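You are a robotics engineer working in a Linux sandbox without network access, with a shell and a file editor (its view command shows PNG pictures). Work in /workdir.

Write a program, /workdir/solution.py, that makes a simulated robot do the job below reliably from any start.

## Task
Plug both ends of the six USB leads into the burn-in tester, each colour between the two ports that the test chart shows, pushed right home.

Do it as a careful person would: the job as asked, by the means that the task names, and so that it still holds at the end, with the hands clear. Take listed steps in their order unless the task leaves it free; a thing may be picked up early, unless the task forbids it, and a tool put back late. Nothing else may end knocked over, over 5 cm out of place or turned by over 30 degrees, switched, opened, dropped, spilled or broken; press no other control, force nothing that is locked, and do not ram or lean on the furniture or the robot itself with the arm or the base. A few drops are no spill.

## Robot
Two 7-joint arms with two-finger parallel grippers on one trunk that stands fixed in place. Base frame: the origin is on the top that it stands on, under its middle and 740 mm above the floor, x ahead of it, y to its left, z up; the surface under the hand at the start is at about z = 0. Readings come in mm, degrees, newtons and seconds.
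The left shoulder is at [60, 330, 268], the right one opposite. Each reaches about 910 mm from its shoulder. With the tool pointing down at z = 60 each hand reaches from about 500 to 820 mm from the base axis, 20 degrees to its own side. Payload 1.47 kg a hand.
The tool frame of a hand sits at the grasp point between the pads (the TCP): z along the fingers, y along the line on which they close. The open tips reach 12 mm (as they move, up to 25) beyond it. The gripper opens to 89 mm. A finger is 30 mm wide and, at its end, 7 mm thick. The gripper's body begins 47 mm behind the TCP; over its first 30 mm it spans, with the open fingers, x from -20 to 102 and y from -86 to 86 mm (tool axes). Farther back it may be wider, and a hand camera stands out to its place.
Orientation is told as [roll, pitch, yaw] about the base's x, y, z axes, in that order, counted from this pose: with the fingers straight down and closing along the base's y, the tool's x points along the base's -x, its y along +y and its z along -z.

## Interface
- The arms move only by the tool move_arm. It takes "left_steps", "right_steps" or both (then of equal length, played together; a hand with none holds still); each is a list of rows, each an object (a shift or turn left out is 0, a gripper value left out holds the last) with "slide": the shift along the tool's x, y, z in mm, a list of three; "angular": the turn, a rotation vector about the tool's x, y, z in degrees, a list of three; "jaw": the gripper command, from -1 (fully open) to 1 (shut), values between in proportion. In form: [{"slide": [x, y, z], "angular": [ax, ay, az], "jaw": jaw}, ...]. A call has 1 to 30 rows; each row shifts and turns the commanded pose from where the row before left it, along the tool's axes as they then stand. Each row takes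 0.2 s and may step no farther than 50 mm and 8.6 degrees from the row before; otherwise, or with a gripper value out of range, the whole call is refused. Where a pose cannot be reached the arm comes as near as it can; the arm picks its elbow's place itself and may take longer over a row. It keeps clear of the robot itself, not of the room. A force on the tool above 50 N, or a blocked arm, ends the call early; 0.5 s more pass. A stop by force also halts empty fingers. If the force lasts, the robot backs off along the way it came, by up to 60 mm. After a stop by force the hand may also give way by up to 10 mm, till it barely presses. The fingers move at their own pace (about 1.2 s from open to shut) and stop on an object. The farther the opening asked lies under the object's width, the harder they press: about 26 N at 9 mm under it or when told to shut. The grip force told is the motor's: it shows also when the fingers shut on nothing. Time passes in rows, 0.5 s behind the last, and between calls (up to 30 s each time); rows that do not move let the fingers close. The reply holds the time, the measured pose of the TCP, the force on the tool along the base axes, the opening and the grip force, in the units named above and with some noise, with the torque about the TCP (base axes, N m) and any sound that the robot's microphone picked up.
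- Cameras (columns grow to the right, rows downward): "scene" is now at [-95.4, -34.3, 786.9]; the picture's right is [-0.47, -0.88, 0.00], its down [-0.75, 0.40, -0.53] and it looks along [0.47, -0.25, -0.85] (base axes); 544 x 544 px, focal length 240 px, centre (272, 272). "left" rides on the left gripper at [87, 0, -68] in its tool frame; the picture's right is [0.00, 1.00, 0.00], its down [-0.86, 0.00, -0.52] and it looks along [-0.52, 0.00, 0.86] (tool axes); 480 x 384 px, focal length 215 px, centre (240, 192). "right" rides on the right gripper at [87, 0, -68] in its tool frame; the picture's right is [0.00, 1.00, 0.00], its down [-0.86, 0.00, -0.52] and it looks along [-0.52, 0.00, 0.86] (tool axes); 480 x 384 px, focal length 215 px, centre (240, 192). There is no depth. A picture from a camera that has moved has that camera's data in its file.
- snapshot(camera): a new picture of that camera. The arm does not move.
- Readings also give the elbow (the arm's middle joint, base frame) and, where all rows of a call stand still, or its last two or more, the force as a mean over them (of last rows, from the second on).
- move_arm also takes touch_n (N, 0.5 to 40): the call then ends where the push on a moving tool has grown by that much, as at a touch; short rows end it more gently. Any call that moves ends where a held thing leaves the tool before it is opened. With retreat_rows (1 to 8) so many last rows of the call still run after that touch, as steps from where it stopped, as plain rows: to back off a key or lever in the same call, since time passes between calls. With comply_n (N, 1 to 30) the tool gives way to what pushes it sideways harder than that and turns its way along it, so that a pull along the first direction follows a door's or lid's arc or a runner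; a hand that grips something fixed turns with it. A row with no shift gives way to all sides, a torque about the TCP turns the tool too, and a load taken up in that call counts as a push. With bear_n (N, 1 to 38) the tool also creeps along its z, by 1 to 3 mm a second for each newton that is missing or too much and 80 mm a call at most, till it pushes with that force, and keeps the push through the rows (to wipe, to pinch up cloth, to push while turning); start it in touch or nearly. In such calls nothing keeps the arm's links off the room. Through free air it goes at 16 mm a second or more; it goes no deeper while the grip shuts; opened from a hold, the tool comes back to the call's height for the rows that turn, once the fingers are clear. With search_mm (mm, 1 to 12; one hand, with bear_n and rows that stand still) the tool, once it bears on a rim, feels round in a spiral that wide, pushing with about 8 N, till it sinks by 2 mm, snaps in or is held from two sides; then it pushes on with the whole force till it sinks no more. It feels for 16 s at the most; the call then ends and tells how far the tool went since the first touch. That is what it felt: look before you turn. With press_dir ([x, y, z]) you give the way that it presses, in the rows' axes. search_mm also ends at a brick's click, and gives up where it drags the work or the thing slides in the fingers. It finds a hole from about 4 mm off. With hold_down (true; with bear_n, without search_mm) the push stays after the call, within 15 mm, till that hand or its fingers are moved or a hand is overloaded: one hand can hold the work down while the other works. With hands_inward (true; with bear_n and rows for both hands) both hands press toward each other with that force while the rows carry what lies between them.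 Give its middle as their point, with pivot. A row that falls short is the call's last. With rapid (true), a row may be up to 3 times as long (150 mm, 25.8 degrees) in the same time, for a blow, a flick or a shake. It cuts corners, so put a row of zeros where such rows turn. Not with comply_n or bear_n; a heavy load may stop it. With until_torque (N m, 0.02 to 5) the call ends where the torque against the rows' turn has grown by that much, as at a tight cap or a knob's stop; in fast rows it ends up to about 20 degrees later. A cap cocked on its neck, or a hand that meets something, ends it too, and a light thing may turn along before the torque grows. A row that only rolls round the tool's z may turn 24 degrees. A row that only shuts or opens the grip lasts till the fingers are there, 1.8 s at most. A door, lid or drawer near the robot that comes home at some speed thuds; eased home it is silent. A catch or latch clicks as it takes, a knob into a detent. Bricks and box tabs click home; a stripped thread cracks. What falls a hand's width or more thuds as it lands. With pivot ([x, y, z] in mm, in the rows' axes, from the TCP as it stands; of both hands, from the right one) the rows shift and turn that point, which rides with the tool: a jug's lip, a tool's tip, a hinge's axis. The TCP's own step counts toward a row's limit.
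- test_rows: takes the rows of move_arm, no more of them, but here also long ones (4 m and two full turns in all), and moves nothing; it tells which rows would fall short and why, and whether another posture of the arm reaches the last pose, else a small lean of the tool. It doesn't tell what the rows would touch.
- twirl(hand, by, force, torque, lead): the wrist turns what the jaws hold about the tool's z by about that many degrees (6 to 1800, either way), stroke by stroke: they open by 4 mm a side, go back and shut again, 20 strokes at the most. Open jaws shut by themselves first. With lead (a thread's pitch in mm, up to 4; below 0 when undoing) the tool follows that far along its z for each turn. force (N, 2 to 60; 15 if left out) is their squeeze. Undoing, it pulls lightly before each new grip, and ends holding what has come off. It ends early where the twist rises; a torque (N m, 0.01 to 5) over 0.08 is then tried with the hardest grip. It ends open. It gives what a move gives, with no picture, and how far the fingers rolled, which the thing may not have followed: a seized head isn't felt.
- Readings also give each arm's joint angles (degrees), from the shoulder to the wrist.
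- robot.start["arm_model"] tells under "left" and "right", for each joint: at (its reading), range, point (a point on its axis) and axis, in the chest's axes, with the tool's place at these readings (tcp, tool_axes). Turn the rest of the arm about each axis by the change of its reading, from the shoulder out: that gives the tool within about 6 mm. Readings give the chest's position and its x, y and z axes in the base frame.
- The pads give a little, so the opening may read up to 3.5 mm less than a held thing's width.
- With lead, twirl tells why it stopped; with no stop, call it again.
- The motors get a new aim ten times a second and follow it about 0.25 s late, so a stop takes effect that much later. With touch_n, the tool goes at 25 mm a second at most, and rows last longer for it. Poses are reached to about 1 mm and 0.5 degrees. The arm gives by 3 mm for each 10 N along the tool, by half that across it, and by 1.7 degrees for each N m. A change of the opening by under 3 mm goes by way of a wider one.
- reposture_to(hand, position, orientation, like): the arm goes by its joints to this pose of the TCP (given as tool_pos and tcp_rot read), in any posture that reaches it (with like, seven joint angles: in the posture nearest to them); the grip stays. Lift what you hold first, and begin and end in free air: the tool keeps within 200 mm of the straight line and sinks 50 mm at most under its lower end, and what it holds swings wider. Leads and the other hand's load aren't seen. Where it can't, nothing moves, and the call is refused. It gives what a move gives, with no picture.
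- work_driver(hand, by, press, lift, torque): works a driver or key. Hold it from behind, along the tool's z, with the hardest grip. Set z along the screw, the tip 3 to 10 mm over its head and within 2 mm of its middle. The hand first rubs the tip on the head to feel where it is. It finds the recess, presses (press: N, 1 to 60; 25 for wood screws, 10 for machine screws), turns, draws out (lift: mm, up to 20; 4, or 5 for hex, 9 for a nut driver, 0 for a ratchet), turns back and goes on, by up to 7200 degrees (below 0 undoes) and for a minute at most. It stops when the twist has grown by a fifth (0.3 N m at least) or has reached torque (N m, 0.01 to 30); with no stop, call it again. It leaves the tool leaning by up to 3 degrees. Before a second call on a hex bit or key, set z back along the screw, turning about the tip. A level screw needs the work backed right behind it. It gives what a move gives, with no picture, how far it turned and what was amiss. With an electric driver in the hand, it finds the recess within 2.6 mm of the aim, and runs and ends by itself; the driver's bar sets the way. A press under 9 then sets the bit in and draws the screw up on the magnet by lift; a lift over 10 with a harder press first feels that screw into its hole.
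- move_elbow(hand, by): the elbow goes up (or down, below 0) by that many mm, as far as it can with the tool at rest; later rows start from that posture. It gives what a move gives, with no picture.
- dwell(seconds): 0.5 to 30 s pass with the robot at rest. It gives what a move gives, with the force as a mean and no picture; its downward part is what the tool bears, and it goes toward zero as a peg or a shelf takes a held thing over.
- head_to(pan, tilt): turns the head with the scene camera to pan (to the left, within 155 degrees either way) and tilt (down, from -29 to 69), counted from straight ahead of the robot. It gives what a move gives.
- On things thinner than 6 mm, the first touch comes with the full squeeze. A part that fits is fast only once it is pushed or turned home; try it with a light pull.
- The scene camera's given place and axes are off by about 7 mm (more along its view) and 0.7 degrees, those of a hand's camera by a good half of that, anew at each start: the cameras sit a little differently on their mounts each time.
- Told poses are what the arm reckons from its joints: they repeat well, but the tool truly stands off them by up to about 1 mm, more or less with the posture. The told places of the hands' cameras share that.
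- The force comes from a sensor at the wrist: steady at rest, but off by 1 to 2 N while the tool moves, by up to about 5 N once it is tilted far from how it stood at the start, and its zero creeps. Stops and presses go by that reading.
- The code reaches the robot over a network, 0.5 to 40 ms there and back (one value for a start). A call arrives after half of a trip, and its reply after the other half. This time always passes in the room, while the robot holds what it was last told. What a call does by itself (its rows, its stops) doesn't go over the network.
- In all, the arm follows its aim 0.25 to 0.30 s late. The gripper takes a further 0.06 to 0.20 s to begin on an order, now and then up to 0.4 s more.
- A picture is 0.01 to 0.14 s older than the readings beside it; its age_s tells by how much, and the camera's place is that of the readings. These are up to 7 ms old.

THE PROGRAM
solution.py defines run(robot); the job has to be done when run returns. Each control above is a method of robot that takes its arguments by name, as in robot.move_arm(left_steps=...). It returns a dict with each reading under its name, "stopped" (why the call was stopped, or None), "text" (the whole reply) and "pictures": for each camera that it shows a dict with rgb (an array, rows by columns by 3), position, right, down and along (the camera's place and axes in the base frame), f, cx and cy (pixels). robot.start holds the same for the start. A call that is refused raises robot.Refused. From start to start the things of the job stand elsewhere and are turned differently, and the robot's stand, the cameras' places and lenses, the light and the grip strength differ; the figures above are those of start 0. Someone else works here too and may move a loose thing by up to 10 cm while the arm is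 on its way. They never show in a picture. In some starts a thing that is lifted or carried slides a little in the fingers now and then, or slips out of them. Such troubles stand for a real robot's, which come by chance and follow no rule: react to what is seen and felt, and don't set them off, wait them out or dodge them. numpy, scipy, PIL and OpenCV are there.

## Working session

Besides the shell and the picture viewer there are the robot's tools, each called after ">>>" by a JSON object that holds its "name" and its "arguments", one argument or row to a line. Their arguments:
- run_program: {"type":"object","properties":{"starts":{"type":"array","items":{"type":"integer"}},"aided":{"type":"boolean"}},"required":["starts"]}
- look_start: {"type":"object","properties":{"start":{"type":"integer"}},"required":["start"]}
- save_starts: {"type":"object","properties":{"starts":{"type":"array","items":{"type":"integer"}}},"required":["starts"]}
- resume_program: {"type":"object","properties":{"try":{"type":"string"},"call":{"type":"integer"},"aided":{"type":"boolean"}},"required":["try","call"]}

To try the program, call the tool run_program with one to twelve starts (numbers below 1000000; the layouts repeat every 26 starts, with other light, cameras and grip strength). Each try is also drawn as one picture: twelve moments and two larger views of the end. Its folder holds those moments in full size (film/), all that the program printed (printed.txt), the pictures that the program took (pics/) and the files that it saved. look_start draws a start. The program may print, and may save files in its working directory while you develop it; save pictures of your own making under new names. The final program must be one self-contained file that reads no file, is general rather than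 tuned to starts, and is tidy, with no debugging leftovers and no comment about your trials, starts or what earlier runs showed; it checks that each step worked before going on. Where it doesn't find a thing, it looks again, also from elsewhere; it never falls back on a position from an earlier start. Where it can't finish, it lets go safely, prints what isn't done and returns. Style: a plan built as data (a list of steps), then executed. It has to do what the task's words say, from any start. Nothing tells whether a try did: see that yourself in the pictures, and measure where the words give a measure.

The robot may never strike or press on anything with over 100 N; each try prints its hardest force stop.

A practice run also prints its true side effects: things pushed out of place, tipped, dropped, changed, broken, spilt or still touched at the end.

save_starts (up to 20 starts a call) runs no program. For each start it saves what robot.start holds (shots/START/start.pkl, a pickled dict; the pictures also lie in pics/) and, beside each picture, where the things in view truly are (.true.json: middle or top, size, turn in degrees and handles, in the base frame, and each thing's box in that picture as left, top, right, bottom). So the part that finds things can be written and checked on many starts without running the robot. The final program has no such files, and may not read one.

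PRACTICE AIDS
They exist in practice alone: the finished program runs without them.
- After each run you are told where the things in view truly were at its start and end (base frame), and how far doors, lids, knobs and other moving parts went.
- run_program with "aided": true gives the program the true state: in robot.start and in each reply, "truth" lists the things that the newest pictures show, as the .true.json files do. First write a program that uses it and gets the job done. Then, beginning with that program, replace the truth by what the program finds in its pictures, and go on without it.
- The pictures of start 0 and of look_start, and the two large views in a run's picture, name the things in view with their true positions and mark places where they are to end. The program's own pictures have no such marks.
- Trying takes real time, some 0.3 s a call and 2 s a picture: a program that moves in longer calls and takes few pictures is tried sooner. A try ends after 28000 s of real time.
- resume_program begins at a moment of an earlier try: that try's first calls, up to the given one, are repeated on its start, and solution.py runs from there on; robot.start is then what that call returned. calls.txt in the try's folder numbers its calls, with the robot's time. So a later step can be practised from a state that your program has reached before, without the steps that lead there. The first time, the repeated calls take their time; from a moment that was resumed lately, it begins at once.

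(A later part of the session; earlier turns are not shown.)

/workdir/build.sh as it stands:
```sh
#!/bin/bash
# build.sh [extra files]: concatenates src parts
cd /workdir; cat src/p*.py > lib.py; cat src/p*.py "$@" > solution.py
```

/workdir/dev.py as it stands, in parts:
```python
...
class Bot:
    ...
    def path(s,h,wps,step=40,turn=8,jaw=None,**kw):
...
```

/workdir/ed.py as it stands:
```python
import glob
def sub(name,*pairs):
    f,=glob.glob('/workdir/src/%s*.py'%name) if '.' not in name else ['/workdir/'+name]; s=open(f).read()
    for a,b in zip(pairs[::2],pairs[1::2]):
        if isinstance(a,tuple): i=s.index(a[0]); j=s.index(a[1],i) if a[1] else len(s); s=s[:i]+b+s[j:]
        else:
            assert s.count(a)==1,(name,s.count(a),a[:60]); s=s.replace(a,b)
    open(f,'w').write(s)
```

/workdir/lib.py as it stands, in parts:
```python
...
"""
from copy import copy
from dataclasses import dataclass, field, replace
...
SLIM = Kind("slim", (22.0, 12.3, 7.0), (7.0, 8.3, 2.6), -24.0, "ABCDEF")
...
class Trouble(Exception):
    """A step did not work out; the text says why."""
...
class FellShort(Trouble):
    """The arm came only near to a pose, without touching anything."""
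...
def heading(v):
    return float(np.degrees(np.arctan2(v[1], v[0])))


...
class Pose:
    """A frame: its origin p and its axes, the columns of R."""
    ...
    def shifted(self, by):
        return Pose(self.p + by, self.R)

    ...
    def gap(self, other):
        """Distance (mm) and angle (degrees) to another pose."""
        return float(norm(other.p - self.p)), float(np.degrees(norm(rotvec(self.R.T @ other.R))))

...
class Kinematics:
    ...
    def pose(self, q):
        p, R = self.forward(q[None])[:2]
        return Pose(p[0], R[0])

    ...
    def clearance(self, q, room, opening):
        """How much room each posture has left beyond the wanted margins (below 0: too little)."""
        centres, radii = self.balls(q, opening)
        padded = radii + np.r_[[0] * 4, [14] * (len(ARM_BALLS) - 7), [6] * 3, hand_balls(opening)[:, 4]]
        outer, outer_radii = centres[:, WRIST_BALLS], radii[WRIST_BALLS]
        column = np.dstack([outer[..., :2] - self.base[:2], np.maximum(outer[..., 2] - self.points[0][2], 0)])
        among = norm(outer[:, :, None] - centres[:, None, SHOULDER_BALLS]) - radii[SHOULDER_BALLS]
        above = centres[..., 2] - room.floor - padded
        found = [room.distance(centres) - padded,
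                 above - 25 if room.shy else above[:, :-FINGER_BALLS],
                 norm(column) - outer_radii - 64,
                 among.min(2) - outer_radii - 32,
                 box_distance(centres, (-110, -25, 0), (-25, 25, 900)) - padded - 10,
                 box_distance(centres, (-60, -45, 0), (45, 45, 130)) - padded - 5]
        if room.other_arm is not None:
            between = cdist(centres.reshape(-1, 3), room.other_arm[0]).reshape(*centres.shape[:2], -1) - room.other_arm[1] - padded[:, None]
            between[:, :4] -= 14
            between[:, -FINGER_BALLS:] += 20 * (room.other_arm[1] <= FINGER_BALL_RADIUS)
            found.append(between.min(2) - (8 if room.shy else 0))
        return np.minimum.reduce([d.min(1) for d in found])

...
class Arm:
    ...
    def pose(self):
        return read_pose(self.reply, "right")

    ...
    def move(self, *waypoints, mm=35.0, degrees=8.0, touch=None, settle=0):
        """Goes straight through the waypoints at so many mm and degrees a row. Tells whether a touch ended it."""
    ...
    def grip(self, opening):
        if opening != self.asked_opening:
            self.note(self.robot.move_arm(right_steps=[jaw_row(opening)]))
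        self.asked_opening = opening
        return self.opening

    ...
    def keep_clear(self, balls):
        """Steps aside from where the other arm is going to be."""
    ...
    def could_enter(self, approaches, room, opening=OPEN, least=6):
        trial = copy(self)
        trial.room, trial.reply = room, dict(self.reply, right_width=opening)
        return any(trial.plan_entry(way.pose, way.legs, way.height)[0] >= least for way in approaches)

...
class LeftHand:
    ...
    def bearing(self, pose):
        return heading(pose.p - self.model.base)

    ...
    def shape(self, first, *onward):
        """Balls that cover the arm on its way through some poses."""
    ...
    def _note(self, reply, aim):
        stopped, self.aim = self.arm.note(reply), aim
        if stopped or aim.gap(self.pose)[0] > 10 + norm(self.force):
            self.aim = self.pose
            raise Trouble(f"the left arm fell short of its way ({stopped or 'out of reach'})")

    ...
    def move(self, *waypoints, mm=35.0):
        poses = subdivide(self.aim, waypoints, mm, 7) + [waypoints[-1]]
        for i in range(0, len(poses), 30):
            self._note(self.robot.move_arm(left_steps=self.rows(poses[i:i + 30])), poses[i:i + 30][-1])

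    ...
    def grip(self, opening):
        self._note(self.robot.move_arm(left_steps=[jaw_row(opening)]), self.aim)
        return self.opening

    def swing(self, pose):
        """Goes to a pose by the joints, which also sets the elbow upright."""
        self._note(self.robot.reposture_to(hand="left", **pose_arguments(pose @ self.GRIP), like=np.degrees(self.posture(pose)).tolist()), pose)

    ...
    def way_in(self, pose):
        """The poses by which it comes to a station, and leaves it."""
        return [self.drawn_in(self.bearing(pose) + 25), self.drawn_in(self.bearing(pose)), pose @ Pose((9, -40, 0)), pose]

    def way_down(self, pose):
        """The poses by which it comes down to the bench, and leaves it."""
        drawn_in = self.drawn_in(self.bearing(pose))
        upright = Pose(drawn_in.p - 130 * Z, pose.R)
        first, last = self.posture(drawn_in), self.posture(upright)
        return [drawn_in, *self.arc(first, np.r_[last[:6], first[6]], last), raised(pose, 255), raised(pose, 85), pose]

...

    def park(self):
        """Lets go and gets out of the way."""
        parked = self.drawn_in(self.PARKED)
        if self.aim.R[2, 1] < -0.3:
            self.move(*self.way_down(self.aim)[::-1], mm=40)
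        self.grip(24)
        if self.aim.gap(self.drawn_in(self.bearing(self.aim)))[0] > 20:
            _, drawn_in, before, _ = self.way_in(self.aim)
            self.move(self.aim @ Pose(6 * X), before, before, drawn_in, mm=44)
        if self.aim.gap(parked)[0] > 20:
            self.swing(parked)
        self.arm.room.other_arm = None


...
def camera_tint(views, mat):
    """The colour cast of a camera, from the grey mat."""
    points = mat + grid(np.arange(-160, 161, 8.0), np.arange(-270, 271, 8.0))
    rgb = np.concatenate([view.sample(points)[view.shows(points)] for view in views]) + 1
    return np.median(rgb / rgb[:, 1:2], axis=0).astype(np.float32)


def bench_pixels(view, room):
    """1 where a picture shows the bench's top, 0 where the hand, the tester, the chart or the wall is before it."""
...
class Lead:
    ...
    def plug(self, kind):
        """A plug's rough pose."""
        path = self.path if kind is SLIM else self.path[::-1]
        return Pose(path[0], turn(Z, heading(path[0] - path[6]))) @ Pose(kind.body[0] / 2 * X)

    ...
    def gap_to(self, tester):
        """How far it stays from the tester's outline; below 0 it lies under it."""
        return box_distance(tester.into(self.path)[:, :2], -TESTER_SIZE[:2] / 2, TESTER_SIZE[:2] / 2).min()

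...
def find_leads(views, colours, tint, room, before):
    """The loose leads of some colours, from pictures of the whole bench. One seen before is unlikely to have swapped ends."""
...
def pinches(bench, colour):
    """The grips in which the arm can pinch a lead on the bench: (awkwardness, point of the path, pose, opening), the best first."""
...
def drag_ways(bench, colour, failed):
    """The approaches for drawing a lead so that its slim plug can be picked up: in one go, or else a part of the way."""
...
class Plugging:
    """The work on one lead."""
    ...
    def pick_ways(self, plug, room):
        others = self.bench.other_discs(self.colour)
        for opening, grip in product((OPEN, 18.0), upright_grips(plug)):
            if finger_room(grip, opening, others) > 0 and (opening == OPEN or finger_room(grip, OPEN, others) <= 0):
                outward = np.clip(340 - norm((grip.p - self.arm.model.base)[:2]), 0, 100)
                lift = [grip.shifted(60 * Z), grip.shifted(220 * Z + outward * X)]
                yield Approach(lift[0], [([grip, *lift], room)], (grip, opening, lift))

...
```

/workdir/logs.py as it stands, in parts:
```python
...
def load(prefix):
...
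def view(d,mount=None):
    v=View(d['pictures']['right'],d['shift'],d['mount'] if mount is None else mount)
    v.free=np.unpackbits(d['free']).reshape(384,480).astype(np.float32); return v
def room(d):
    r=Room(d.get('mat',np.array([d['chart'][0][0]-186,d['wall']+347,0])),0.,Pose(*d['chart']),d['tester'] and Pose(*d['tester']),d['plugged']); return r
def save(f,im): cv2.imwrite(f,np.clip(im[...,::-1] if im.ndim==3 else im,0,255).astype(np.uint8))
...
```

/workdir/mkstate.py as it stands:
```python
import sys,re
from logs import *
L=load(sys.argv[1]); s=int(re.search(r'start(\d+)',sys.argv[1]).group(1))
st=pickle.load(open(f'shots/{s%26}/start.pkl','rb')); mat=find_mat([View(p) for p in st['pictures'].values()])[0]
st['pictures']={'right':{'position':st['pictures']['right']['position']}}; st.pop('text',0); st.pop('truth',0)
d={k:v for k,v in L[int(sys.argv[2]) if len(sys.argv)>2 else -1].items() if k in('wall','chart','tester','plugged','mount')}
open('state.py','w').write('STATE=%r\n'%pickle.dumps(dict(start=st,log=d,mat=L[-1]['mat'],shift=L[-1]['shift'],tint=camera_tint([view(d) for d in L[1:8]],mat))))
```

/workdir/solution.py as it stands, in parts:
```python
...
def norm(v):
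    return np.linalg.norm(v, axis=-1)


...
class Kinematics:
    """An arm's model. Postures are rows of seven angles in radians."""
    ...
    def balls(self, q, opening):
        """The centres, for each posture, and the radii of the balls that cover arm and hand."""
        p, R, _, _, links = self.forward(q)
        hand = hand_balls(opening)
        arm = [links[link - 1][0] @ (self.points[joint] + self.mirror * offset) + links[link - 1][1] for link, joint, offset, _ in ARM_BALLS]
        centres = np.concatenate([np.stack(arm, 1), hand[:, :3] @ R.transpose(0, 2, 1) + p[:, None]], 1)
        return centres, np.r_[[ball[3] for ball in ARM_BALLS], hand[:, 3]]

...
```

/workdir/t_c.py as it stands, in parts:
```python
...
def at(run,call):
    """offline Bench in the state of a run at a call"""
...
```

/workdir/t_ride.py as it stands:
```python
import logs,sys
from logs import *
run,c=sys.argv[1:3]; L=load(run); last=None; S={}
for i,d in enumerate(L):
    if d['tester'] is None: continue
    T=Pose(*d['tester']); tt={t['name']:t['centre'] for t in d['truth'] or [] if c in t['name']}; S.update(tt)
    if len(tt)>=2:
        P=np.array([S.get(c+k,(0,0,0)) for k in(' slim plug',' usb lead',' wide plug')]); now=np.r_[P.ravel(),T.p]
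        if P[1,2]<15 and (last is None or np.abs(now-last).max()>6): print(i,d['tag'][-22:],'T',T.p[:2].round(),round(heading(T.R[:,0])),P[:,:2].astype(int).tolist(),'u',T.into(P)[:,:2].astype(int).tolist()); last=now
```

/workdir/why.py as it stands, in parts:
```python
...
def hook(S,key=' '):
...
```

```bash
cd /workdir; cat tt.sh; head -30 runs/036_start152/printed.txt | cut -c1-200; cat t_c.py
```

```text
#!/bin/bash
# tt.sh RUN from to
awk -v a=$2 -v b=$3 '$1>=a && $1<=b' runs/$1/trace.txt | sed -E -e "s/^([0-9]+) [0-9.]+ .* (move_arm|reposture_to|dwell) /\1 \2 /; s/'position.*'like'/like/; s/'//g; s/([0-9])\.[0-9]+/\1/g; s/, /,/g; s/move_arm //; s/right_steps: /R/; s/left_steps: /L/; s/reposture_to/RP/; s/\{stops so far.*//" | cut -c1-${4:-170}
blue lead: give it to the left hand: the left arm fell short of its way (out of reach) 651
blue lead: move the left arm aside: the left arm fell short of its way (out of reach) 653
blue lead: move the left arm aside: the left arm fell short of its way (out of reach) 655
blue lead: move the left arm aside: the left arm fell short of its way (out of reach) 657
blue lead: move the left arm aside: the left arm fell short of its way (out of reach) 659
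blue lead: move the left arm aside: the left arm fell short of its way (out of reach) 661
blue lead: move the left arm aside: the left arm fell short of its way (out of reach) 663
blue lead: move the left arm aside: the left arm fell short of its way (out of reach) 665
blue lead: move the left arm aside: the left arm fell short of its way (out of reach) 667
blue lead: move the left arm aside: the left arm fell short of its way (out of reach) 669
blue lead: move the left arm aside: the left arm fell short of its way (out of reach) 671
blue lead: move the left arm aside: the left arm fell short of its way (out of reach) 673
blue lead: move the left arm aside: the left arm fell short of its way (out of reach) 675
blue lead: move the left arm aside: the left arm fell short of its way (out of reach) 677
blue lead: move the left arm aside: the left arm fell short of its way (out of reach) 679
blue lead: move the left arm aside: the left arm fell short of its way (out of reach) 681
blue lead: move the left arm aside: the left arm fell short of its way (out of reach) 683
blue lead: move the left arm aside: the left arm fell short of its way (out of reach) 685
blue lead: move the left arm aside: the left arm fell short of its way (out of reach) 687
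blue lead: move the left arm aside: the left arm fell short of its way (out of reach) 689
blue lead: move the left arm aside: the left arm fell short of its way (out of reach) 691
blue lead: move the left arm aside: the left arm fell short of its way (out of reach) 693
blue lead: move the left arm aside: the left arm fell short of its way (out of reach) 695
blue lead: move the left arm aside: the left arm fell short of its way (out of reach) 697
blue lead: move the left arm aside: the left arm fell short of its way (out of reach) 699
blue lead: move the left arm aside: the left arm fell short of its way (out of reach) 701
blue lead: move the left arm aside: the left arm fell short of its way (out of reach) 703
blue lead: move the left arm aside: the left arm fell short of its way (out of reach) 705
blue lead: move the left arm aside: the left arm fell short of its way (out of reach) 707
blue lead: move the left arm aside: the left arm fell short of its way (out of reach) 709
import pickle,sys,why,mock
import solution as S
from solution import *
def bench(n):
    D=pickle.load(open('tmp/layout%d.pkl'%n,'rb')); b=Bench(mock.Mock(S,pickle.load(open('shots/%d/start.pkl'%n,'rb'))))
    b.room.tester,b.room.chart,b.room.floor=Pose(*D['tester']),Pose(*D['chart']),0.; b.leads={c:Lead(*p) for c,p in D['paths'].items()}; b.stirred=set()
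    b.columns={(c,k):k.labels.index(l) for k,ls in ((S.WIDE,'123456'),(S.SLIM,'CAEBFD')) for c,l in zip(S.COLOURS,ls)}; return b
if __name__=='__main__':
    b=bench(0); b.arm.grip(0); T=b.room.tester; print(b.mat)
    for sh in (-100,100):
        for w in carry_ways(b,T@Pose(sh*X)): print(sh,w.detail,why.why(S,b.arm,w.pose,w.legs))
        for tilt in (15,30,45):
            P=np.array([b.left.posture(end_grips(t,(tilt,0),18,up)[0]) for t in (T,T@Pose(sh*X)) for up in (0,220)]); c,r=b.left.model.balls(P,0); d=(replace(b.room,tester=None).distance(c)-r)[:,WRIST_BALLS]
            print(tilt,np.degrees(P[:,3]).round(),d.min(1).round(),d.argmin(1))
def at(run,call):
    """offline Bench in the state of a run at a call"""
    import re,logs
    n=int(run.split('start')[1]); b=bench(n%26); R=b.robot; b.left.get_ready()
    lines=[l for l in open('runs/%s/trace.txt'%run) if int(l.split()[0])<=call]; l=lines[-1]; t=float(l.split()[1])
    d=[d for d in logs.load(run) if int(d['tag'].split()[-1])<=t][-1]
    b.room.tester,b.room.chart,b.room.plugged,b.room.mat=Pose(*d['tester']),Pose(*d['chart']),d['plugged'],d['mat']; b.mat=d['mat']
    R.q['right']=np.radians(eval(re.search(r' q (\[.*?\])',l).group(1))); R.w['right']=float(re.search(r' w ([\d.]+)',l).group(1)); R.aim['right']=R.K['right'].pose(R.q['right'])
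    b.arm.reply=R.reply(); b.arm.aim=b.arm.pose; return b
```

```bash
cd /workdir; ./tt.sh 036_start152 645 654 260; cat mock.py; cat t_mock.py; cat why.py
```

```text
645 {R1} -> [185,-620,26] [0,0,173] q [-95,-2,29,160,3,22,-63] F [0,0,0] w 12   
646 {R23,touch_n: 6} -> [209,-621,246] [0,0,173] q [-88,-31,22,141,12,69,-68] F [0,0,0] w 12   
647 {R6} -> [237,-585,479] [0,-0,174] q [-90,-27,22,98,10,108,-62] F [-0,0,0] w 12   
648 {R8} -> [339,-427,507] [0,29,-159] q [-76,-45,14,112,42,106,-73] F [-0,0,1] w 12   
649 {R3} -> [357,-421,472] [0,29,-159] q [-76,-48,17,119,43,100,-73] F [-1,0,1] w 12   
650 RP {like: [69,-43,3,159,6,-26,-93]} -> [358,-421,472] [0,29,-159] q [-76,-48,17,119,43,100,-73] F [-1,0,1] w 12 L [200,-68,509] [0,0,-0] 24 [69,-44,4,160,6,-26,-93]   
651 {L9} -> [358,-421,472] [0,29,-159] q [-76,-48,17,119,43,100,-73] F [-1,0,1] w 12 L [219,-121,496] [0,0,-0] 24 [68,-29,3,153,4,-35,-97]   
652 {L1} -> [358,-421,472] [0,29,-159] q [-76,-48,18,119,44,100,-74] F [-0,0,1] w 12 L [219,-121,496] [0,1,-0] 24 [68,-29,4,153,4,-35,-97]   
653 {L5} -> [358,-421,472] [0,29,-159] q [-76,-48,18,119,44,100,-74] F [-1,0,1] w 12 L [218,-121,496] [0,1,-0] 24 [68,-29,4,153,5,-35,-97]   
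654 {L1} -> [358,-421,472] [0,29,-159] q [-76,-48,18,119,44,100,-74] F [-0,0,1] w 12 L [218,-121,496] [0,1,-0] 24 [68,-29,4,153,5,-35,-97]   
"""Kinematic stand-in for the robot, to try the planning offline."""
import pickle,sys,time,glob,json
import numpy as np
class Refused(Exception): pass
class Mock:
    Refused=Refused
    def __init__(s,S,start):
        s.S=S; s.start=start; s.K={h:S.Kinematics(start,h) for h in('left','right')}; s.q={h:np.radians(start[h+'_joint angles']) for h in s.K}
        s.aim={h:S.read_pose(start,h) for h in s.K}; s.w={h:88.7 for h in s.K}; s.t=0; s.held=lambda h:0; s.rep=0; s.gap=99
    def reply(s,stopped=None,**k):
        d=dict(text='',stopped=stopped,time_s=s.t,**k)
        for h in s.K:
            a=s.S.pose_arguments(s.K[h].pose(s.q[h])); d.update({h+'_tool_pos':np.round(a['position'],1).tolist(),h+'_tcp_rot':np.round(a['orientation'],2).tolist(),h+'_joint angles':np.degrees(s.q[h]).tolist(),h+'_width':s.w[h],h+'_wrist_force':[0,0,0]})
        return d
    def check(s):
        (a,ra),(b,rb)=[s.K[h].balls(s.q[h][None],s.w[h]) for h in s.K]; D=s.S.cdist(a[0],b[0])-ra[:,None]-rb; D[-12:,-12:]=99
        if D.min()<min(s.gap,0): print('  ARMS TOUCH',round(D.min()),np.unravel_index(D.argmin(),D.shape),s.S.TAG[0])
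        s.gap=min(s.gap,D.min())
    def move_arm(s,left_steps=(),right_steps=(),**o):
        S=s.S
        for i in range(max(len(left_steps),len(right_steps))):
            for h,rows in (('left',left_steps),('right',right_steps)):
                if not rows: continue
                r=rows[i]; assert len(rows)<=30 and np.linalg.norm(r.get('slide',0))<=50 and np.linalg.norm(r.get('angular',0))<=8.6
                s.aim[h]=s.aim[h].nudged(np.r_[r.get('slide',[0,0,0]),r.get('angular',[0,0,0])])
                s.q[h]=s.K[h].solve(s.q[h][None],s.aim[h],3)[0][0]
                if 'jaw' in r: s.w[h]=(1-r['jaw'])*44.5; s.w[h]=max(s.w[h],s.held(h)) if r['jaw']>.9 else s.w[h]
            s.t+=.2; s.check()
        s.t+=.5
        return s.reply(**({'heard':'snap'} if 'bear_n' in o else {}))
    def reposture_to(s,hand,position,orientation,like):
        s.aim[hand]=s.S.read_pose({'x_tool_pos':position,'x_tcp_rot':orientation},'x'); q0=s.q[hand]; q1=s.K[hand].solve(np.radians([like]),s.aim[hand],5)[0][0]
        for k in np.linspace(0,1,8): s.q[hand]=q0+k*(q1-q0); s.check()
        s.t+=2.5; s.rep+=hand=='right'; return s.reply()
    def move_elbow(s,hand,by):
        K=s.K[hand]; print('  elbow',np.degrees(s.q[hand]).round(),K.swivel(s.q[hand][None]).round()); q=s.q[hand].copy(); q[0]=-np.radians(s.S.heading(s.aim[hand].p-K.base)); q[2]=q[4]=0; s.q[hand]=K.solve(q[None],s.aim[hand],9)[0][0]; return s.reply()
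    def dwell(s,seconds): s.t+=seconds; return s.reply()
    def snapshot(s,camera):
        p0=s.start['pictures']['right']; M=s.K['right'].pose(s.q['right'])@s.S.read_pose(s.start,'right').inverse()
        return {'pictures':{'right':dict(p0,position=M.out(p0['position']),**{k:M.R@p0[k] for k in('right','down','along')})}}
import sys,os,io,contextlib,traceback,time,pickle
import solution as S, numpy as np, mock
def one(n):
    D=pickle.load(open('tmp/layout%d.pkl'%n,'rb')); tester=S.Pose(*D['tester']); chart=S.Pose(*D['chart']); B=[]
    R=mock.Mock(S,pickle.load(open('shots/%d/start.pkl'%n,'rb')))
    init=S.Bench.__init__; S.Bench.__init__=lambda b,r:(init(b,r),B.append(b),b.leads.update({c:S.Lead(*p) for c,p in D['paths'].items()}))[0]
    S.search_tester=lambda *a:(B[0].room.tester or tester,1); S.fit_tester=lambda v,t,m=None:(t,m,99); S.find_chart=lambda *a:(chart,1); fm=S.find_mat; S.find_mat=lambda v:B[0].mat if B else fm(v); S.camera_tint=lambda *a:np.ones(3)
    S.read_chart=lambda *a:{(c,k):k.labels.index(l) for k,ls in ((S.WIDE,'123456'),(S.SLIM,'CAEBFD')) for c,l in zip(S.COLOURS,ls)}
    S.find_leads=lambda *a:dict(B[0].leads); S.bench_pixels=lambda *a:0; S.Arm.look=S._look; S.NOTE=lambda *a:0
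    S.match_marks=lambda *a:(np.zeros((0,3)),np.zeros((0,2)))
    S.Bench.locate_slim=lambda b,c:b.leads[c].plug(S.SLIM); S.Bench.locate_hanging=lambda b,c,v,e:(e,1)
    R.held=lambda h:0 if 'tester' in S.TAG[0] else 7 if h=='left' else 16 if 'wide' in S.TAG[0] else 12.3
    def wrap(o,name,f):
        g=getattr(o,name)
        def h(*a,**k): r=g(*a,**k); f(r,*a); return r
        setattr(o,name,h)
    def entered(r,*a):
        t=S.TAG[0]; c=t[:3]
        if 'reach' in t: g,sh,op,af=r; print(c+':drag(i%d,tilt%d,%d,%d)'%(S.norm(B[0].leads[t.split()[0]].path-g.out((0,0,25))).argmin(),np.degrees(np.arccos(-g.R[2,2]*.99999)),*sh[:2]),end=' ')
        elif 'slim plug back' in t and not os.environ.get('A'): print(c,end=' ')
        elif 'slim plug back' in t: print(c+':a%d%s'%(round(-np.degrees(np.arcsin(r.R[2,2]))),'' if r.R[2,0]<0 else 'F'),end=' ')
    wrap(S.Arm,'enter',entered); S.NOTE=lambda *a:a[0]=='slide' and print(S.TAG[0][:3]+':%s(%d,%d)%s'%('TILT' if a[2].any() else 'SLIDE',*a[1][:2],'/'.join(map(str,a[3]))),end=' ')
    S.MOST_SETBACKS=int(os.environ.get('MS',2)); wrap(S.Plugging,'note_setback',lambda r,w,t:setattr(w,'setbacks',w.setbacks+2))
    if os.environ.get("WHY"): import why; why.hook(S,os.environ["WHY"])
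    o=io.StringIO(); t=time.time(); os.makedirs('/tmp/m%d'%n,exist_ok=True); os.chdir('/tmp/m%d'%n); open('trace.txt','w')
    with contextlib.redirect_stdout(o):
        try: S.run(R)
        except Exception: print("CRASH",S.TAG[0],traceback.format_exc()[-int(os.environ.get("TB",300)):])
    return '%d [cpu %.0f t %.0f gap %.0f] '%(n,time.time()-t,R.t,R.gap)+o.getvalue().strip()
from multiprocessing import Pool
for o in Pool(2,maxtasksperchild=1).imap(one,[int(a) for a in sys.argv[1:]] or [n for n in range(26) if n!=17]): print(o,flush=True)
import numpy as np
def terms(S,K,q,room,opening):
    import inspect,textwrap
    if not hasattr(S,'_cl'):
        src=textwrap.dedent(inspect.getsource(S.Kinematics.clearance)).replace('return np.minimum.reduce([d.min(1) for d in found])','return found').replace('def clearance','def _cl'); exec(src,S.__dict__)
    F=S._cl(K,q,room,opening); names=['room','floor','column','self','pole','polefoot','other']
    M=np.array([d.min(1) for d in F]); return M.min(0),['%s%d'%(names[k],F[k][i].argmin()) for i,k in enumerate(M.argmin(0))]
def why(S,arm,pose,legs):
    K=arm.model; q=K.postures(pose,arm.posture,400); start=pose
    if not len(q): return 'no posture at %s'%pose.p
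    g=np.full(len(q),99.); w=['']*len(q)
    for li,(ps,room) in enumerate([([pose],S.replace(arm.room,shy=True)),*legs]):
        for start in S.subdivide(start,ps,30,8):
            q1,miss=K.solve(q,start,2); c,nm=terms(S,K,q1,room,arm.opening); sl=np.degrees(np.minimum(q1-K.limits[0],K.limits[1]-q1))
            for v,n in ((30-15*miss,['miss']*len(q)),(38-np.degrees(np.abs(q1-q).max(1)),['jump']*len(q)),(sl.min(1)-4,['J%d'%(j+1) for j in sl.argmin(1)]),(c,nm)):
                for i in np.flatnonzero(v<g): g[i]=v[i]; w[i]='%s leg%d %s q%s'%(n[i],li,start.p.round(),np.degrees(q1[i]).round())
            q=q1
    out={}
    for i in np.argsort(-g): out.setdefault(w[i].split()[0],'%.0f %s'%(g[i],w[i]))
    import re
    return re.sub(r'\. *| +',' ',' | '.join(list(out.values())[:2]))
def hook(S,key=' '):
    if hasattr(S,'_go'): return
    S._go=S.Arm.go
    def go(arm,pose,*legs,**k):
        try: return S._go(arm,pose,*legs,**k)
        except S.NoWay as e:
            if key in S.TAG[0]: print('   WHY',S.TAG[0],e,why(S,arm,pose,legs))
            raise
    S.Arm.go=go
    ce=S.Arm.could_enter
    def could(arm,ways,room,*a):
        ways=list(ways); ok=ce(arm,ways,room,*a)
        if not ok and key in S.TAG[0]:
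            t=S.copy(arm); t.room=room; print('\n  CANNOT',len(ways),room.tester.p[:2].round())
            for w in ways[:9]: print('    ',why(S,t,w.pose,w.legs))
        return ok
    S.Arm.could_enter=could
```

```bash
cd /workdir; ls runs/036_start152/film | tail -4; python -c "
from PIL import Image
im=Image.open('runs/036_start152/film.png'); print(im.size); w,h=im.size; im.crop((0,int(h*0.55),w,h)).save('tmp/a.png')"
```

```text
08_659s.png
09_813s.png
10_950s.png
11_1094s.png
(1280, 1000)
```

View /workdir/tmp/a.png

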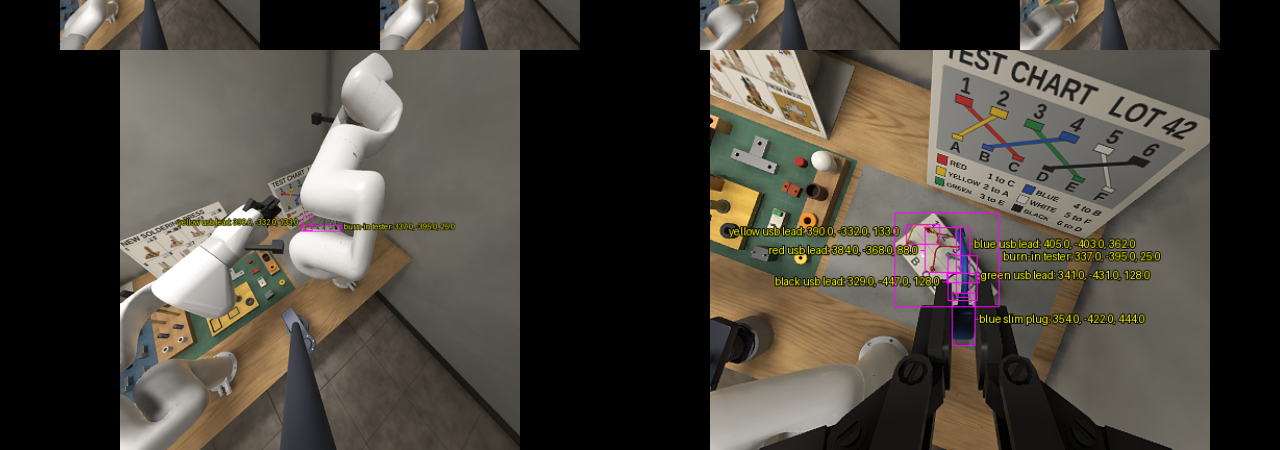

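```bash
cd /workdir; ./build.sh harness.py; export OMP_NUM_THREADS=1 OPENBLAS_NUM_THREADS=1; cat > t_gap.py <<'E'
import re,glob,pickle
from solution import *
st=pickle.load(open('shots/0/start.pkl','rb')); KR,KL=Kinematics(st,'right'),Kinematics(st,'left'); rec=[]
for f in sorted(glob.glob('runs/03[1-6]_*/trace.txt')):
    ql=None; Q=[]
    for l in open(f):
        m=re.search(r' L \[.*?\] \[.*?\] [\d.]+ (\[.*?\])',l)
        if m: ql=eval(m.group(1))
        if ql: Q.append((int(l.split()[0]),*eval(re.search(r' q (\[.*?\])',l).group(1)),*ql))
    if not Q: continue
    Q=np.array(Q); a,ra=KR.balls(np.radians(Q[:,1:8]),15); b,rb=KL.balls(np.radians(Q[:,8:]),15)
    D=norm(a[:,:20,None]-b[:,None])-ra[:20,None]-rb
    for k in range(20):
        i,j=np.unravel_index(D[:,k].argmin(),D[:,k].shape); rec.append((k,round(D[i,k,j]),f[5:17],int(Q[i,0]),int(j)))
for k in range(20): print(k,[r[1:] for r in sorted(rec) if r[0]==k][:4])
E
python t_gap.py | tr -d "'" | sed 's/_start/_/g'
```

```text
0 [(45, 036_138, 206, 23), (51, 036_145, 282, 24), (56, 035_110, 796, 24), (63, 031_110, 837, 24)]
1 [(53, 036_138, 190, 24), (53, 036_145, 268, 19), (56, 036_152, 114, 18), (61, 031_110, 200, 18)]
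2 [(26, 031_124, 212, 17), (30, 036_152, 114, 17), (32, 035_108, 75, 19), (37, 036_145, 522, 16)]
3 [(28, 035_108, 159, 16), (33, 031_124, 546, 16), (35, 036_145, 1263, 17), (42, 036_152, 428, 16)]
4 [(52, 035_110, 202, 18), (59, 031_124, 206, 18), (60, 036_152, 95, 17), (63, 036_145, 1263, 17)]
5 [(64, 035_110, 202, 19), (71, 036_144, 785, 25), (80, 036_152, 95, 18), (83, 036_138, 182, 24)]
6 [(58, 036_144, 787, 24), (58, 036_152, 652, 32), (63, 035_110, 202, 19), (82, 031_124, 345, 18)]
7 [(17, 036_152, 652, 25), (22, 036_144, 787, 24), (39, 034_107, 461, 24), (50, 031_115, 539, 24)]
8 [(50, 036_144, 787, 24), (59, 035_110, 202, 24), (60, 034_107, 103, 24), (60, 036_153, 302, 23)]
9 [(44, 036_152, 437, 24), (71, 036_151, 179, 23), (75, 036_135, 484, 24), (77, 034_107, 103, 24)]
10 [(41, 034_107, 457, 23), (42, 036_135, 484, 23), (45, 035_110, 202, 23), (48, 036_152, 437, 24)]
11 [(15, 036_135, 477, 37), (24, 034_107, 457, 23), (29, 036_153, 306, 23), (31, 031_107, 539, 23)]
12 [(19, 036_135, 477, 23), (22, 031_116, 123, 23), (23, 031_115, 360, 23), (23, 034_115, 404, 23)]
13 [(28, 031_115, 431, 24), (29, 034_107, 271, 20), (29, 034_115, 321, 23), (30, 036_132, 745, 23)]
14 [(24, 031_115, 112, 20), (28, 036_149, 536, 20), (29, 031_120, 558, 20), (30, 036_132, 136, 20)]
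15 [(52, 031_115, 112, 20), (59, 036_149, 536, 20), (60, 036_132, 136, 20), (62, 031_120, 558, 20)]
16 [(21, 031_115, 112, 20), (24, 031_120, 559, 20), (24, 036_132, 136, 20), (25, 031_104, 439, 20)]
17 [(58, 036_154, 60, 3), (63, 034_115, 329, 39), (65, 031_110, 198, 36), (67, 031_120, 559, 19)]
18 [(15, 034_115, 329, 39), (21, 036_132, 407, 39), (28, 031_110, 198, 39), (35, 031_120, 559, 31)]
19 [(-1, 034_115, 329, 39), (2, 036_132, 407, 39), (11, 031_110, 198, 45), (15, 031_120, 559, 31)]
```

```bash
cd /workdir; cat > e1.py <<'E'
from ed import sub
sub('p2',"            between[:, :4] -= 14\n","            between[:, :14] -= np.repeat((14, 20, 4), (4, 6, 4))[:, None]\n")
sub('p3',"""raise Trouble(f"the left arm fell short of its way ({stopped or 'out of reach'})")""","""raise Trouble(f"the left arm was stopped ({stopped})") if stopped else FellShort("the left arm fell short of its way")""",
("    def park(self):",""),'''    def draw_in(self):
        if self.aim.R[2, 1] < -0.3:
            self.move(*self.way_down(self.aim)[::-1], mm=40)
        self.grip(24)
        if self.aim.gap(self.drawn_in(self.bearing(self.aim)))[0] > 20:
            _, drawn_in, before, _ = self.way_in(self.aim)
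            self.move(self.aim @ Pose(6 * X), before, before, drawn_in, mm=44)

    def park(self):
        """Lets go and gets out of the way. Where the two arms have come too near to move on, both give room."""
        try:
            self.draw_in()
        except FellShort:
            with suppress(FellShort):
                self.move(self.aim.shifted(45 * Y))
            self.arm.keep_clear(self.shape(self.aim))
            self.draw_in()
        if self.aim.gap(self.drawn_in(self.PARKED))[0] > 20:
            self.swing(self.drawn_in(self.PARKED))
        self.arm.room.other_arm = None


''')
sub('p1',"from copy import copy","from contextlib import suppress\nfrom copy import copy")
E
python e1.py; ./build.sh harness.py; cat logs.py; cat show.py; cat runs/036_start155/printed.txt | cut -c1-150| uniq -w 50 -c; tail -8 runs/036_start155/notes.txt | cut -c1-200; cat src/p6a_leads.py
```

```text
import pickle,glob
from lib import *
def load(prefix):
    run=sorted(glob.glob('runs/%s'%prefix) or glob.glob('runs/%s*'%prefix))[-1]; L=[]
    with open(run+'/log.pkls','rb') as f:
        while True:
            try: L.append(pickle.load(f))
            except EOFError: break
    files=sorted(glob.glob(run+'/pics/*_right.png'),key=lambda f:int(f.split('/')[-1].split('_')[0]))[-len(L):]
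    for d,f in zip(L,files):
        if d['pictures']['right']['rgb'] is None: d['pictures']['right']=Lazy(d['pictures']['right'],file=f)
    return L
class Lazy(dict):
    def __getitem__(s,k): return cv2.imread(s.get('file'))[...,::-1].copy() if k=='rgb' else s.get(k)
def view(d,mount=None):
    v=View(d['pictures']['right'],d['shift'],d['mount'] if mount is None else mount)
    v.free=np.unpackbits(d['free']).reshape(384,480).astype(np.float32); return v
def room(d):
    r=Room(d.get('mat',np.array([d['chart'][0][0]-186,d['wall']+347,0])),0.,Pose(*d['chart']),d['tester'] and Pose(*d['tester']),d['plugged']); return r
def save(f,im): cv2.imwrite(f,np.clip(im[...,::-1] if im.ndim==3 else im,0,255).astype(np.uint8))
np.set_printoptions(precision=1, suppress=True, linewidth=200)
import sys
from logs import *
L=load(sys.argv[1])
cols=int(sys.argv[2]);s=float(sys.argv[3]); idx=[]
for a in sys.argv[4:]:
    if ':' in a: i,j=a.split(':'); idx+=list(range(len(L)))[int(i or 0):int(j) if j else None]
    elif a.lstrip('-').isdigit(): idx.append(int(a)%len(L))
    else: idx+=[k for k,d in enumerate(L) if a in d['tag']]
ims=[]
for k in idx or range(len(L)):
    d=L[k];im=d['pictures']['right']['rgb'][...,::-1].copy()
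    im=cv2.resize(im,(int(480*s),int(384*s)),interpolation=cv2.INTER_CUBIC if s>=1 else cv2.INTER_AREA)
    cv2.putText(im,f"{k} {d['tag']}",(3,14),0,.5,(255,0,255),1); ims.append(im)
while len(ims)%cols: ims.append(ims[0]*0)
cv2.imwrite('tmp/a.png',np.vstack([np.hstack(ims[i:i+cols]) for i in range(0,len(ims),cols)]))
      9 black lead: bring the slim plug within reach: the arm has no room for it 596
      1 Not done: the black lead is not plugged in at both ends.
refused it found no way there; nothing moved [-22.   6.  66. 118.  96. -14. -75.] [-21. -11.  46. 118.  71.  18. -62.] [575. -26. 314.] [600. -63. 429.]
green hang 0.5 [-0.4  1.3  0.6] t1 [ -4. -12.  -1.] 26
green take 0 30
green held [ 0.  -0.1 -0.3] t1
green wide 3.4 11.8 ['snap'] [-0.3  0.3]
green held [-0.5  0.5  0.8] t1
green slim 2.5 8.8 ['snap'] [-0.  -0.6]
empty [(np.float64(19.0), np.float64(-24.0)), (np.float64(95.0), np.float64(24.0)), (np.float64(19.0), np.float64(-24.0)), (np.float64(95.0), np.float64(24.0)), (np.float64(19.0), np.float64(-24.0)), 
# ---------------------------------------------------------------- seeing the leads

def ramp(x, low, high):
    return np.clip((x - low) / (high - low), 0, 1)


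def camera_tint(views, mat):
    """The colour cast of a camera, from the grey mat."""
    points = mat + grid(np.arange(-160, 161, 8.0), np.arange(-270, 271, 8.0))
    rgb = np.concatenate([view.sample(points)[view.shows(points)] for view in views]) + 1
    return np.median(rgb / rgb[:, 1:2], axis=0).astype(np.float32)


def bench_pixels(view, room):
    """1 where a picture shows the bench's top, 0 where the hand, the tester, the chart or the wall is before it."""
    rays = view.ray(grid(np.arange(view.rgb.shape[1]), np.arange(view.rgb.shape[0]))[..., :2]).astype(np.float32)
    hidden = (rays[..., 2] > -0.1) | (view.pose.p[1] - rays[..., 1] * view.pose.p[2] / np.minimum(rays[..., 2], -0.1) < room.wall_y + 8)
    for pose, low, high in ((room.tester, (-121.5, -61.5, -50), (121.5, 61.5, 1)), (room.chart, (-213, -4, -3), (213, 310, 1))):
        origin, local = pose.into(view.pose.p), rays @ pose.R + 1e-9
        a, b = (low - origin) / local, (high - origin) / local
        hidden |= np.maximum(np.minimum(a, b).max(2), 0) < np.maximum(a, b).min(2)
    return view.free * ~hidden


def likeness(view, colour, tint, size):
    """How much each pixel looks like a lead of that colour, 0 to 1; `size` pixels is about a plug's length."""
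    rgb = cv2.GaussianBlur(view.rgb, (0, 0), 0.6)
    rgb = rgb / (1 + (tint - 1) * ramp(rgb.min(2, keepdims=True), 250, 215))
    r, g, b = np.moveaxis(rgb / (rgb.max(2, keepdims=True) + 8), -1, 0)
    if colour == "red":
        like = ramp(r - g - 0.7 * np.abs(g - b), 0.14, 0.42)
    elif colour == "yellow":
        like = ramp(np.minimum(g - b - 1.3 * (r - g), 2 * (r - g) + 0.3), 0.04, 0.26) * ramp(r - b, 0.15, 0.35)
    elif colour == "green":
        like = ramp(g - np.maximum(r, b) - 0.4 * np.maximum(b - r, 0), 0.06, 0.24)
    elif colour == "blue":
        like = ramp(b - np.maximum(r, g), 0.03, 0.3)
    else:
        light, square = rgb[..., 1] + 4, np.ones((int(size), int(size)))
        wipe, stricter = (cv2.MORPH_OPEN, np.maximum) if colour == "white" else (cv2.MORPH_CLOSE, np.minimum)
        filled = light[tuple(ndimage.distance_transform_edt(view.bench == 0, None, False, True))]
        usual = cv2.medianBlur(np.minimum(filled, 255).astype(np.uint8), 2 * int(size) + 1) + 0.5
        ground = np.where(view.bench > 0, stricter(usual, cv2.morphologyEx(filled, wipe, square)), cv2.morphologyEx(light, wipe, square))
        tinted = np.maximum.reduce([r - b, 2 * (b - r), 2 * (g - r), 1.5 * (r - g)])
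        like = ramp(tinted, 0.45, 0.22) * ramp(light / ground, *((1.08, 1.4) if colour == "white" else (0.9, 0.62)))
    return (like * view.free).astype(np.float32)


def paleness(view, tint):
    """Where a white thing might be; lit from the side, it is as grey as the wall."""
    rgb = cv2.GaussianBlur(view.rgb, (0, 0), 0.6) / tint + 1
    return np.float32(0.4 * ramp(rgb.min(2) / rgb.max(2), 0.55, 0.7) * ramp(rgb[..., 1] / np.median(rgb[..., 1]), 0.6, 0.85) * view.free)


LEAD_POINTS = 69    # about 4 mm apart
END = {SLIM: 0, WIDE: LEAD_POINTS - 1}


@dataclass
class Lead:
    """A loose lead as it lies."""
    path: np.ndarray     # from the middle of the slim plug's body to that of the wide one's
    shown: np.ndarray    # how well its colour shows along the path

    def plug(self, kind):
        """A plug's rough pose."""
        path = self.path if kind is SLIM else self.path[::-1]
        return Pose(path[0], turn(Z, heading(path[0] - path[6]))) @ Pose(kind.body[0] / 2 * X)

    def discs(self):
        """Rows of centre and radius of discs that cover it."""
        rows = [np.c_[self.path, np.full(LEAD_POINTS, CABLE_RADIUS)]]
        for kind in (SLIM, WIDE):
            radius = kind.body[1] / 2
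            rows += [[np.r_[self.plug(kind).out(x * X), radius]] for x in np.linspace(4 - kind.body[0], kind.shell[0] - 5, 5)]
        return np.concatenate(rows)

    def gap_to(self, tester):
        """How far it stays from the tester's outline; below 0 it lies under it."""
        return box_distance(tester.into(self.path)[:, :2], -TESTER_SIZE[:2] / 2, TESTER_SIZE[:2] / 2).min()

    def lies_under(self, other):
        near = cdist(self.path, other.path) < 5
        return bool(near.any() and self.shown[near.any(1)].min() / np.median(self.shown + 0.05)
                    < other.shown[near.any(0)].min() / np.median(other.shown + 0.05))

    def dragged(self, index, shift):
        """How it comes to lie when one of its points is drawn along: stiff near the fingers, trailing beyond."""
        path, stiff = self.path + shift, 11
        for tail in (np.arange(index - stiff, -1, -1), np.arange(index + stiff, LEAD_POINTS)):
            if len(tail) > 3:
                knee = path[tail[0]]
                link = path[tail[-1]] - knee
                before = wrap(heading(link) - heading(-shift))
                after = 2 * np.degrees(np.arctan(np.tan(np.radians(before) / 2) * np.exp(-norm(shift) / (norm(link) + 30))))
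                path[tail] = knee + (path[tail] - knee) @ turn(Z, np.clip(after - before, -50, 50)).T
        return Lead(path, self.shown)


def plug_pattern(kind, angle, step):
    """Weights that answer to a plug lying flat with that heading, and not to a mere cable or patch."""
    x, y, _ = np.moveaxis(grid(*[np.arange(-36, 36.1, step)] * 2) @ turn(Z, angle), -1, 0)
    length, width, _ = np.array(kind.body) / 2
    body = np.maximum(np.abs(x) - length, np.abs(y) - width)
    tail = np.maximum(np.abs(x + length + 9) - 9, np.abs(y) - 2.5)
    inside = ramp(body, 1, -1) + ramp(tail, 1, -1) * ramp(body, -1, 1)
    around = ramp(np.minimum(body, tail - 1), 1, 3) * ramp(np.minimum(body, tail), 9, 7) * (np.abs(y) > 4)
    return (inside / inside.sum() - around / around.sum()).astype(np.float32)


def lead_trails(like, filled, seen, points):
    """Ways from a plug along a cable to a plug in a map of a colour's likeness, with their merits, the best first.

    A way may run on where nothing is seen. `filled` is the map that plugs are looked for in.
    """
    step, (rows, columns) = points[0, 1, 0] - points[0, 0, 0], like.shape
    plug = np.max([cv2.filter2D(filled, -1, plug_pattern(kind, angle, step)) for kind in END for angle in range(0, 360, 15)], 0).ravel()
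    cost = np.where(seen, 1.1 - np.minimum(2 * like, 0.8 + 0.2 * like), 0.4).ravel()
    index, hops = np.arange(like.size).reshape(like.shape)[2:-2, 2:-2].ravel(), []
    for down, right in ((0, 1), (1, 0), (1, 1), (1, -1), (1, 2), (1, -2), (2, 1), (2, -1)):
        other = index + down * columns + right
        hops.append((np.hypot(down, right) * step * (cost[index] + cost[other]) / 2, index, other))
    weights, first, second = map(np.concatenate, zip(*hops))
    graph, flat = sparse.csr_matrix((weights, (first, second)), (like.size, like.size)), points.reshape(-1, 3)
    peaks = np.flatnonzero((plug == ndimage.maximum_filter(plug.reshape(rows, columns), 15).ravel()) & (plug > 0.25))
    found = []
    for start in peaks[np.argsort(-plug[peaks])][:6]:
        spent, before = dijkstra(graph, False, start, True, limit=160)
        before = np.where(before < 0, np.arange(like.size), before)
        length, back = norm(flat - flat[before]), before
        for _ in range(9):
            length, back = length + length[back], back[back]
        merit = plug[start] + np.where(seen.ravel(), plug, 0.1) - spent / 130 - np.maximum(np.abs(length - 272) - 12, 0) / 60
        trail = [int(np.argmax(merit))]
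        while trail[-1] != start:
            trail.append(before[trail[-1]])
        found.append((merit.max(), flat[trail]))
    return sorted(found, key=lambda pair: -pair[0])


def evened(path):
    """A way of grid points made smooth, with evenly spaced points."""
    path = ndimage.gaussian_filter1d(np.pad(path, ((8, 8), (0, 0)), "reflect", reflect_type="odd"), 2, axis=0)[8:-8]
    along = np.r_[0, np.cumsum(norm(np.diff(path, axis=0)))]
    return np.column_stack([np.interp(np.linspace(0, along[-1], LEAD_POINTS), along, values) for values in path.T])


def fit_ends(evidence, path):
    """Fits the slim plug to a way's start and the wide one to its end. Gives the way between them and their merit."""
    rough, merits = Lead(evened(path), None), 0.0
    for kind in END:
        start = rough.plug(kind)
        places = start.out(grid(np.arange(-10, 17, 2.0), (-2, 0, 2)).reshape(-1, 3))
        pose, merit = climb(plug_merit(evidence, kind, 0.1), kind, places, np.tile(start.R, (len(places), 1, 1)), ((3, 8, 1.4, 1.7), (2, 8, 0.8, 1.0)))
        middle, rear = pose.out(np.outer((-0.5, -1), kind.body[0] * X)) * (1, 1, 0) + path[0] * Z
        if merit > 0.35:
            path = np.r_[np.linspace(middle, rear, 6), path[np.argmin(norm(path[:30] - rear)) + 2:]]
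        path, merits = path[::-1], merits + max(merit, 0.2)
    return evened(path), merits


def find_leads(views, colours, tint, room, before):
    """The loose leads of some colours, from pictures of the whole bench. One seen before is unlikely to have swapped ends."""
    points = grid(np.arange(-30, room.mat[0] + 340, 2.0), np.arange(room.wall_y, room.mat[1] + 397, 2.0), 4.0)
    weights = [(view.sample(points, view.bench) > 0.99) * (300 / norm(points - view.pose.p)) ** 6 for view in views]
    shaded = box_distance(room.tester.into(points)[..., :2], -TESTER_SIZE[:2] / 2, TESTER_SIZE[:2] / 2) < 18
    total, leads = sum(weights), {}

    def read(image, path):
        return ndimage.map_coordinates(image, (path - points[0, 0]).T[1::-1] / 2, order=1)

    for colour in colours:
        evidence = [Evidence(view, likeness(view, colour, tint, 22)) for view in views]
        like = filled = np.float32(sum(weight * item.view.sample(points, item.like) for item, weight in zip(evidence, weights)) / (total + 1e-3))
        if colour == "black":    # the glossy top of a black plug looks grey
            filled = np.where(shaded, 0.6 * like, cv2.morphologyEx(like, cv2.MORPH_CLOSE, cv2.getStructuringElement(cv2.MORPH_ELLIPSE, (11, 11))))
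        trails, bulk, found = lead_trails(like, filled, total > 0.01, points), cv2.GaussianBlur(filled, (0, 0), 4), []
        for i, (merit, trail) in enumerate(trails):
            if merit > max(0, trails[0][0] - 0.5) and all(cdist(trail[[0, -1]], other[[0, -1]]).min(1).max() > 8 for _, other in trails[:i]):
                for path, fit in (fit_ends(evidence, trail), fit_ends(evidence, trail[::-1])):
                    kept = colour in before and (path[-1] - path[0]) @ (before[colour].path[-1] - before[colour].path[0]) > 0
                    found.append((merit + 2 * fit + read(bulk, path[[0, -1]]) @ (-0.5, 0.5) + kept, path))
        if found:
            path = max(found, key=lambda pair: pair[0])[1]
            leads[colour] = Lead(path, read(like, path))
    return leads
```

```bash
cd /workdir; export OMP_NUM_THREADS=1 OPENBLAS_NUM_THREADS=1; cat >> t_c.py <<'E'
def seen(run,call,colours):
    """bench at a call, with the leads from the last survey before it"""
    import logs
    b=at(run,call); t=float([l for l in open('runs/%s/trace.txt'%run) if int(l.split()[0])<=call][-1].split()[1]); L=logs.load(run)
    tint=camera_tint([logs.view(d,L[-1]['mount']) for d in L[1:8]],b.mat)
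    def is_s(d):
        v=logs.view(d); return min(norm(v.pose.p+320*v.pose.R[:,2]-b.mat-(x,y,0)) for x in(200,30,-150) for y in(170,-170))<25
    I=[i for i,d in enumerate(L) if int(d['tag'].split()[-1])<=t and is_s(d)]; I=[i for i in I if i>I[-1]-6]; V=[logs.view(L[i]) for i in I]
    for v in V: v.bench=bench_pixels(v,b.room)
    b.leads=find_leads(V,colours,tint,b.room,b.leads); b.loose=list(colours); print('views',I,'mat',b.mat,'T',b.room.tester.p,heading(b.room.tester.R[:,0]))
    for c,l in b.leads.items(): print(c,l.path[::17,:2].round().tolist(),round(l.gap_to(b.room.tester)))
    return b
E
cat > t1.py <<'E'
from t_c import *
b=seen('036_start155',596,['black']); b.arm.grip(18); w=Plugging(b,'black'); why.hook(S,'')
print(b.arm.could_enter(w.pick_ways(b.leads['black'].plug(SLIM),b.room),b.room))
P=pinches(b,'black'); print(len(P),[(round(c),i) for c,i,_,_ in P[:20]])
W=list(drag_ways(b,'black',[b.leads['black'].path[0]])); print(len(W))
E
python t1.py | cut -c1-300; python t_ride.py 036_start155 black
```

```text
2 measure the tester 23 T [ 295. -346.] -72 [[0, 0], [210, -484], [350, -509]] u [[-420, -173], [104, -123], [171, 2]]Traceback (most recent call last):
  File "/workdir/t1.py", line 2, in <module>
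    b=seen('036_start155',596,['black']); b.arm.grip(18); w=Plugging(b,'black'); why.hook(S,'')
  File "/workdir/t_c.py", line 33, in seen
    b.leads=find_leads(V,colours,tint,b.room,b.leads); b.loose=list(colours); print('views',I,'mat',b.mat,'T',b.room.tester.p,heading(b.room.tester.R[:,0]))
            ~~~~~~~~~~^^^^^^^^^^^^^^^^^^^^^^^^^^^^^^^
  File "/workdir/solution.py", line 1224, in find_leads
    filled = np.where(shaded, 0.6 * like, cv2.morphologyEx(like, cv2.MORPH_CLOSE, cv2.getStructuringElement(cv2.MORPH_ELLIPSE, (11, 11))))
                                          ~~~~~~~~~~~~~~~~^^^^^^^^^^^^^^^^^^^^^^^^^^^^^^^^^^^^^^^^^^^^^^^^^^^^^^^^^^^^^^^^^^^^^^^^^^^^^^^
cv2.error: OpenCV(4.12.0) :-1: error: (-5:Bad argument) in function 'morphologyEx'
> Overload resolution failed:
>  - src is not a numpy array, neither a scalar
>  - Expected Ptr<cv::UMat> for argument 'src'
```

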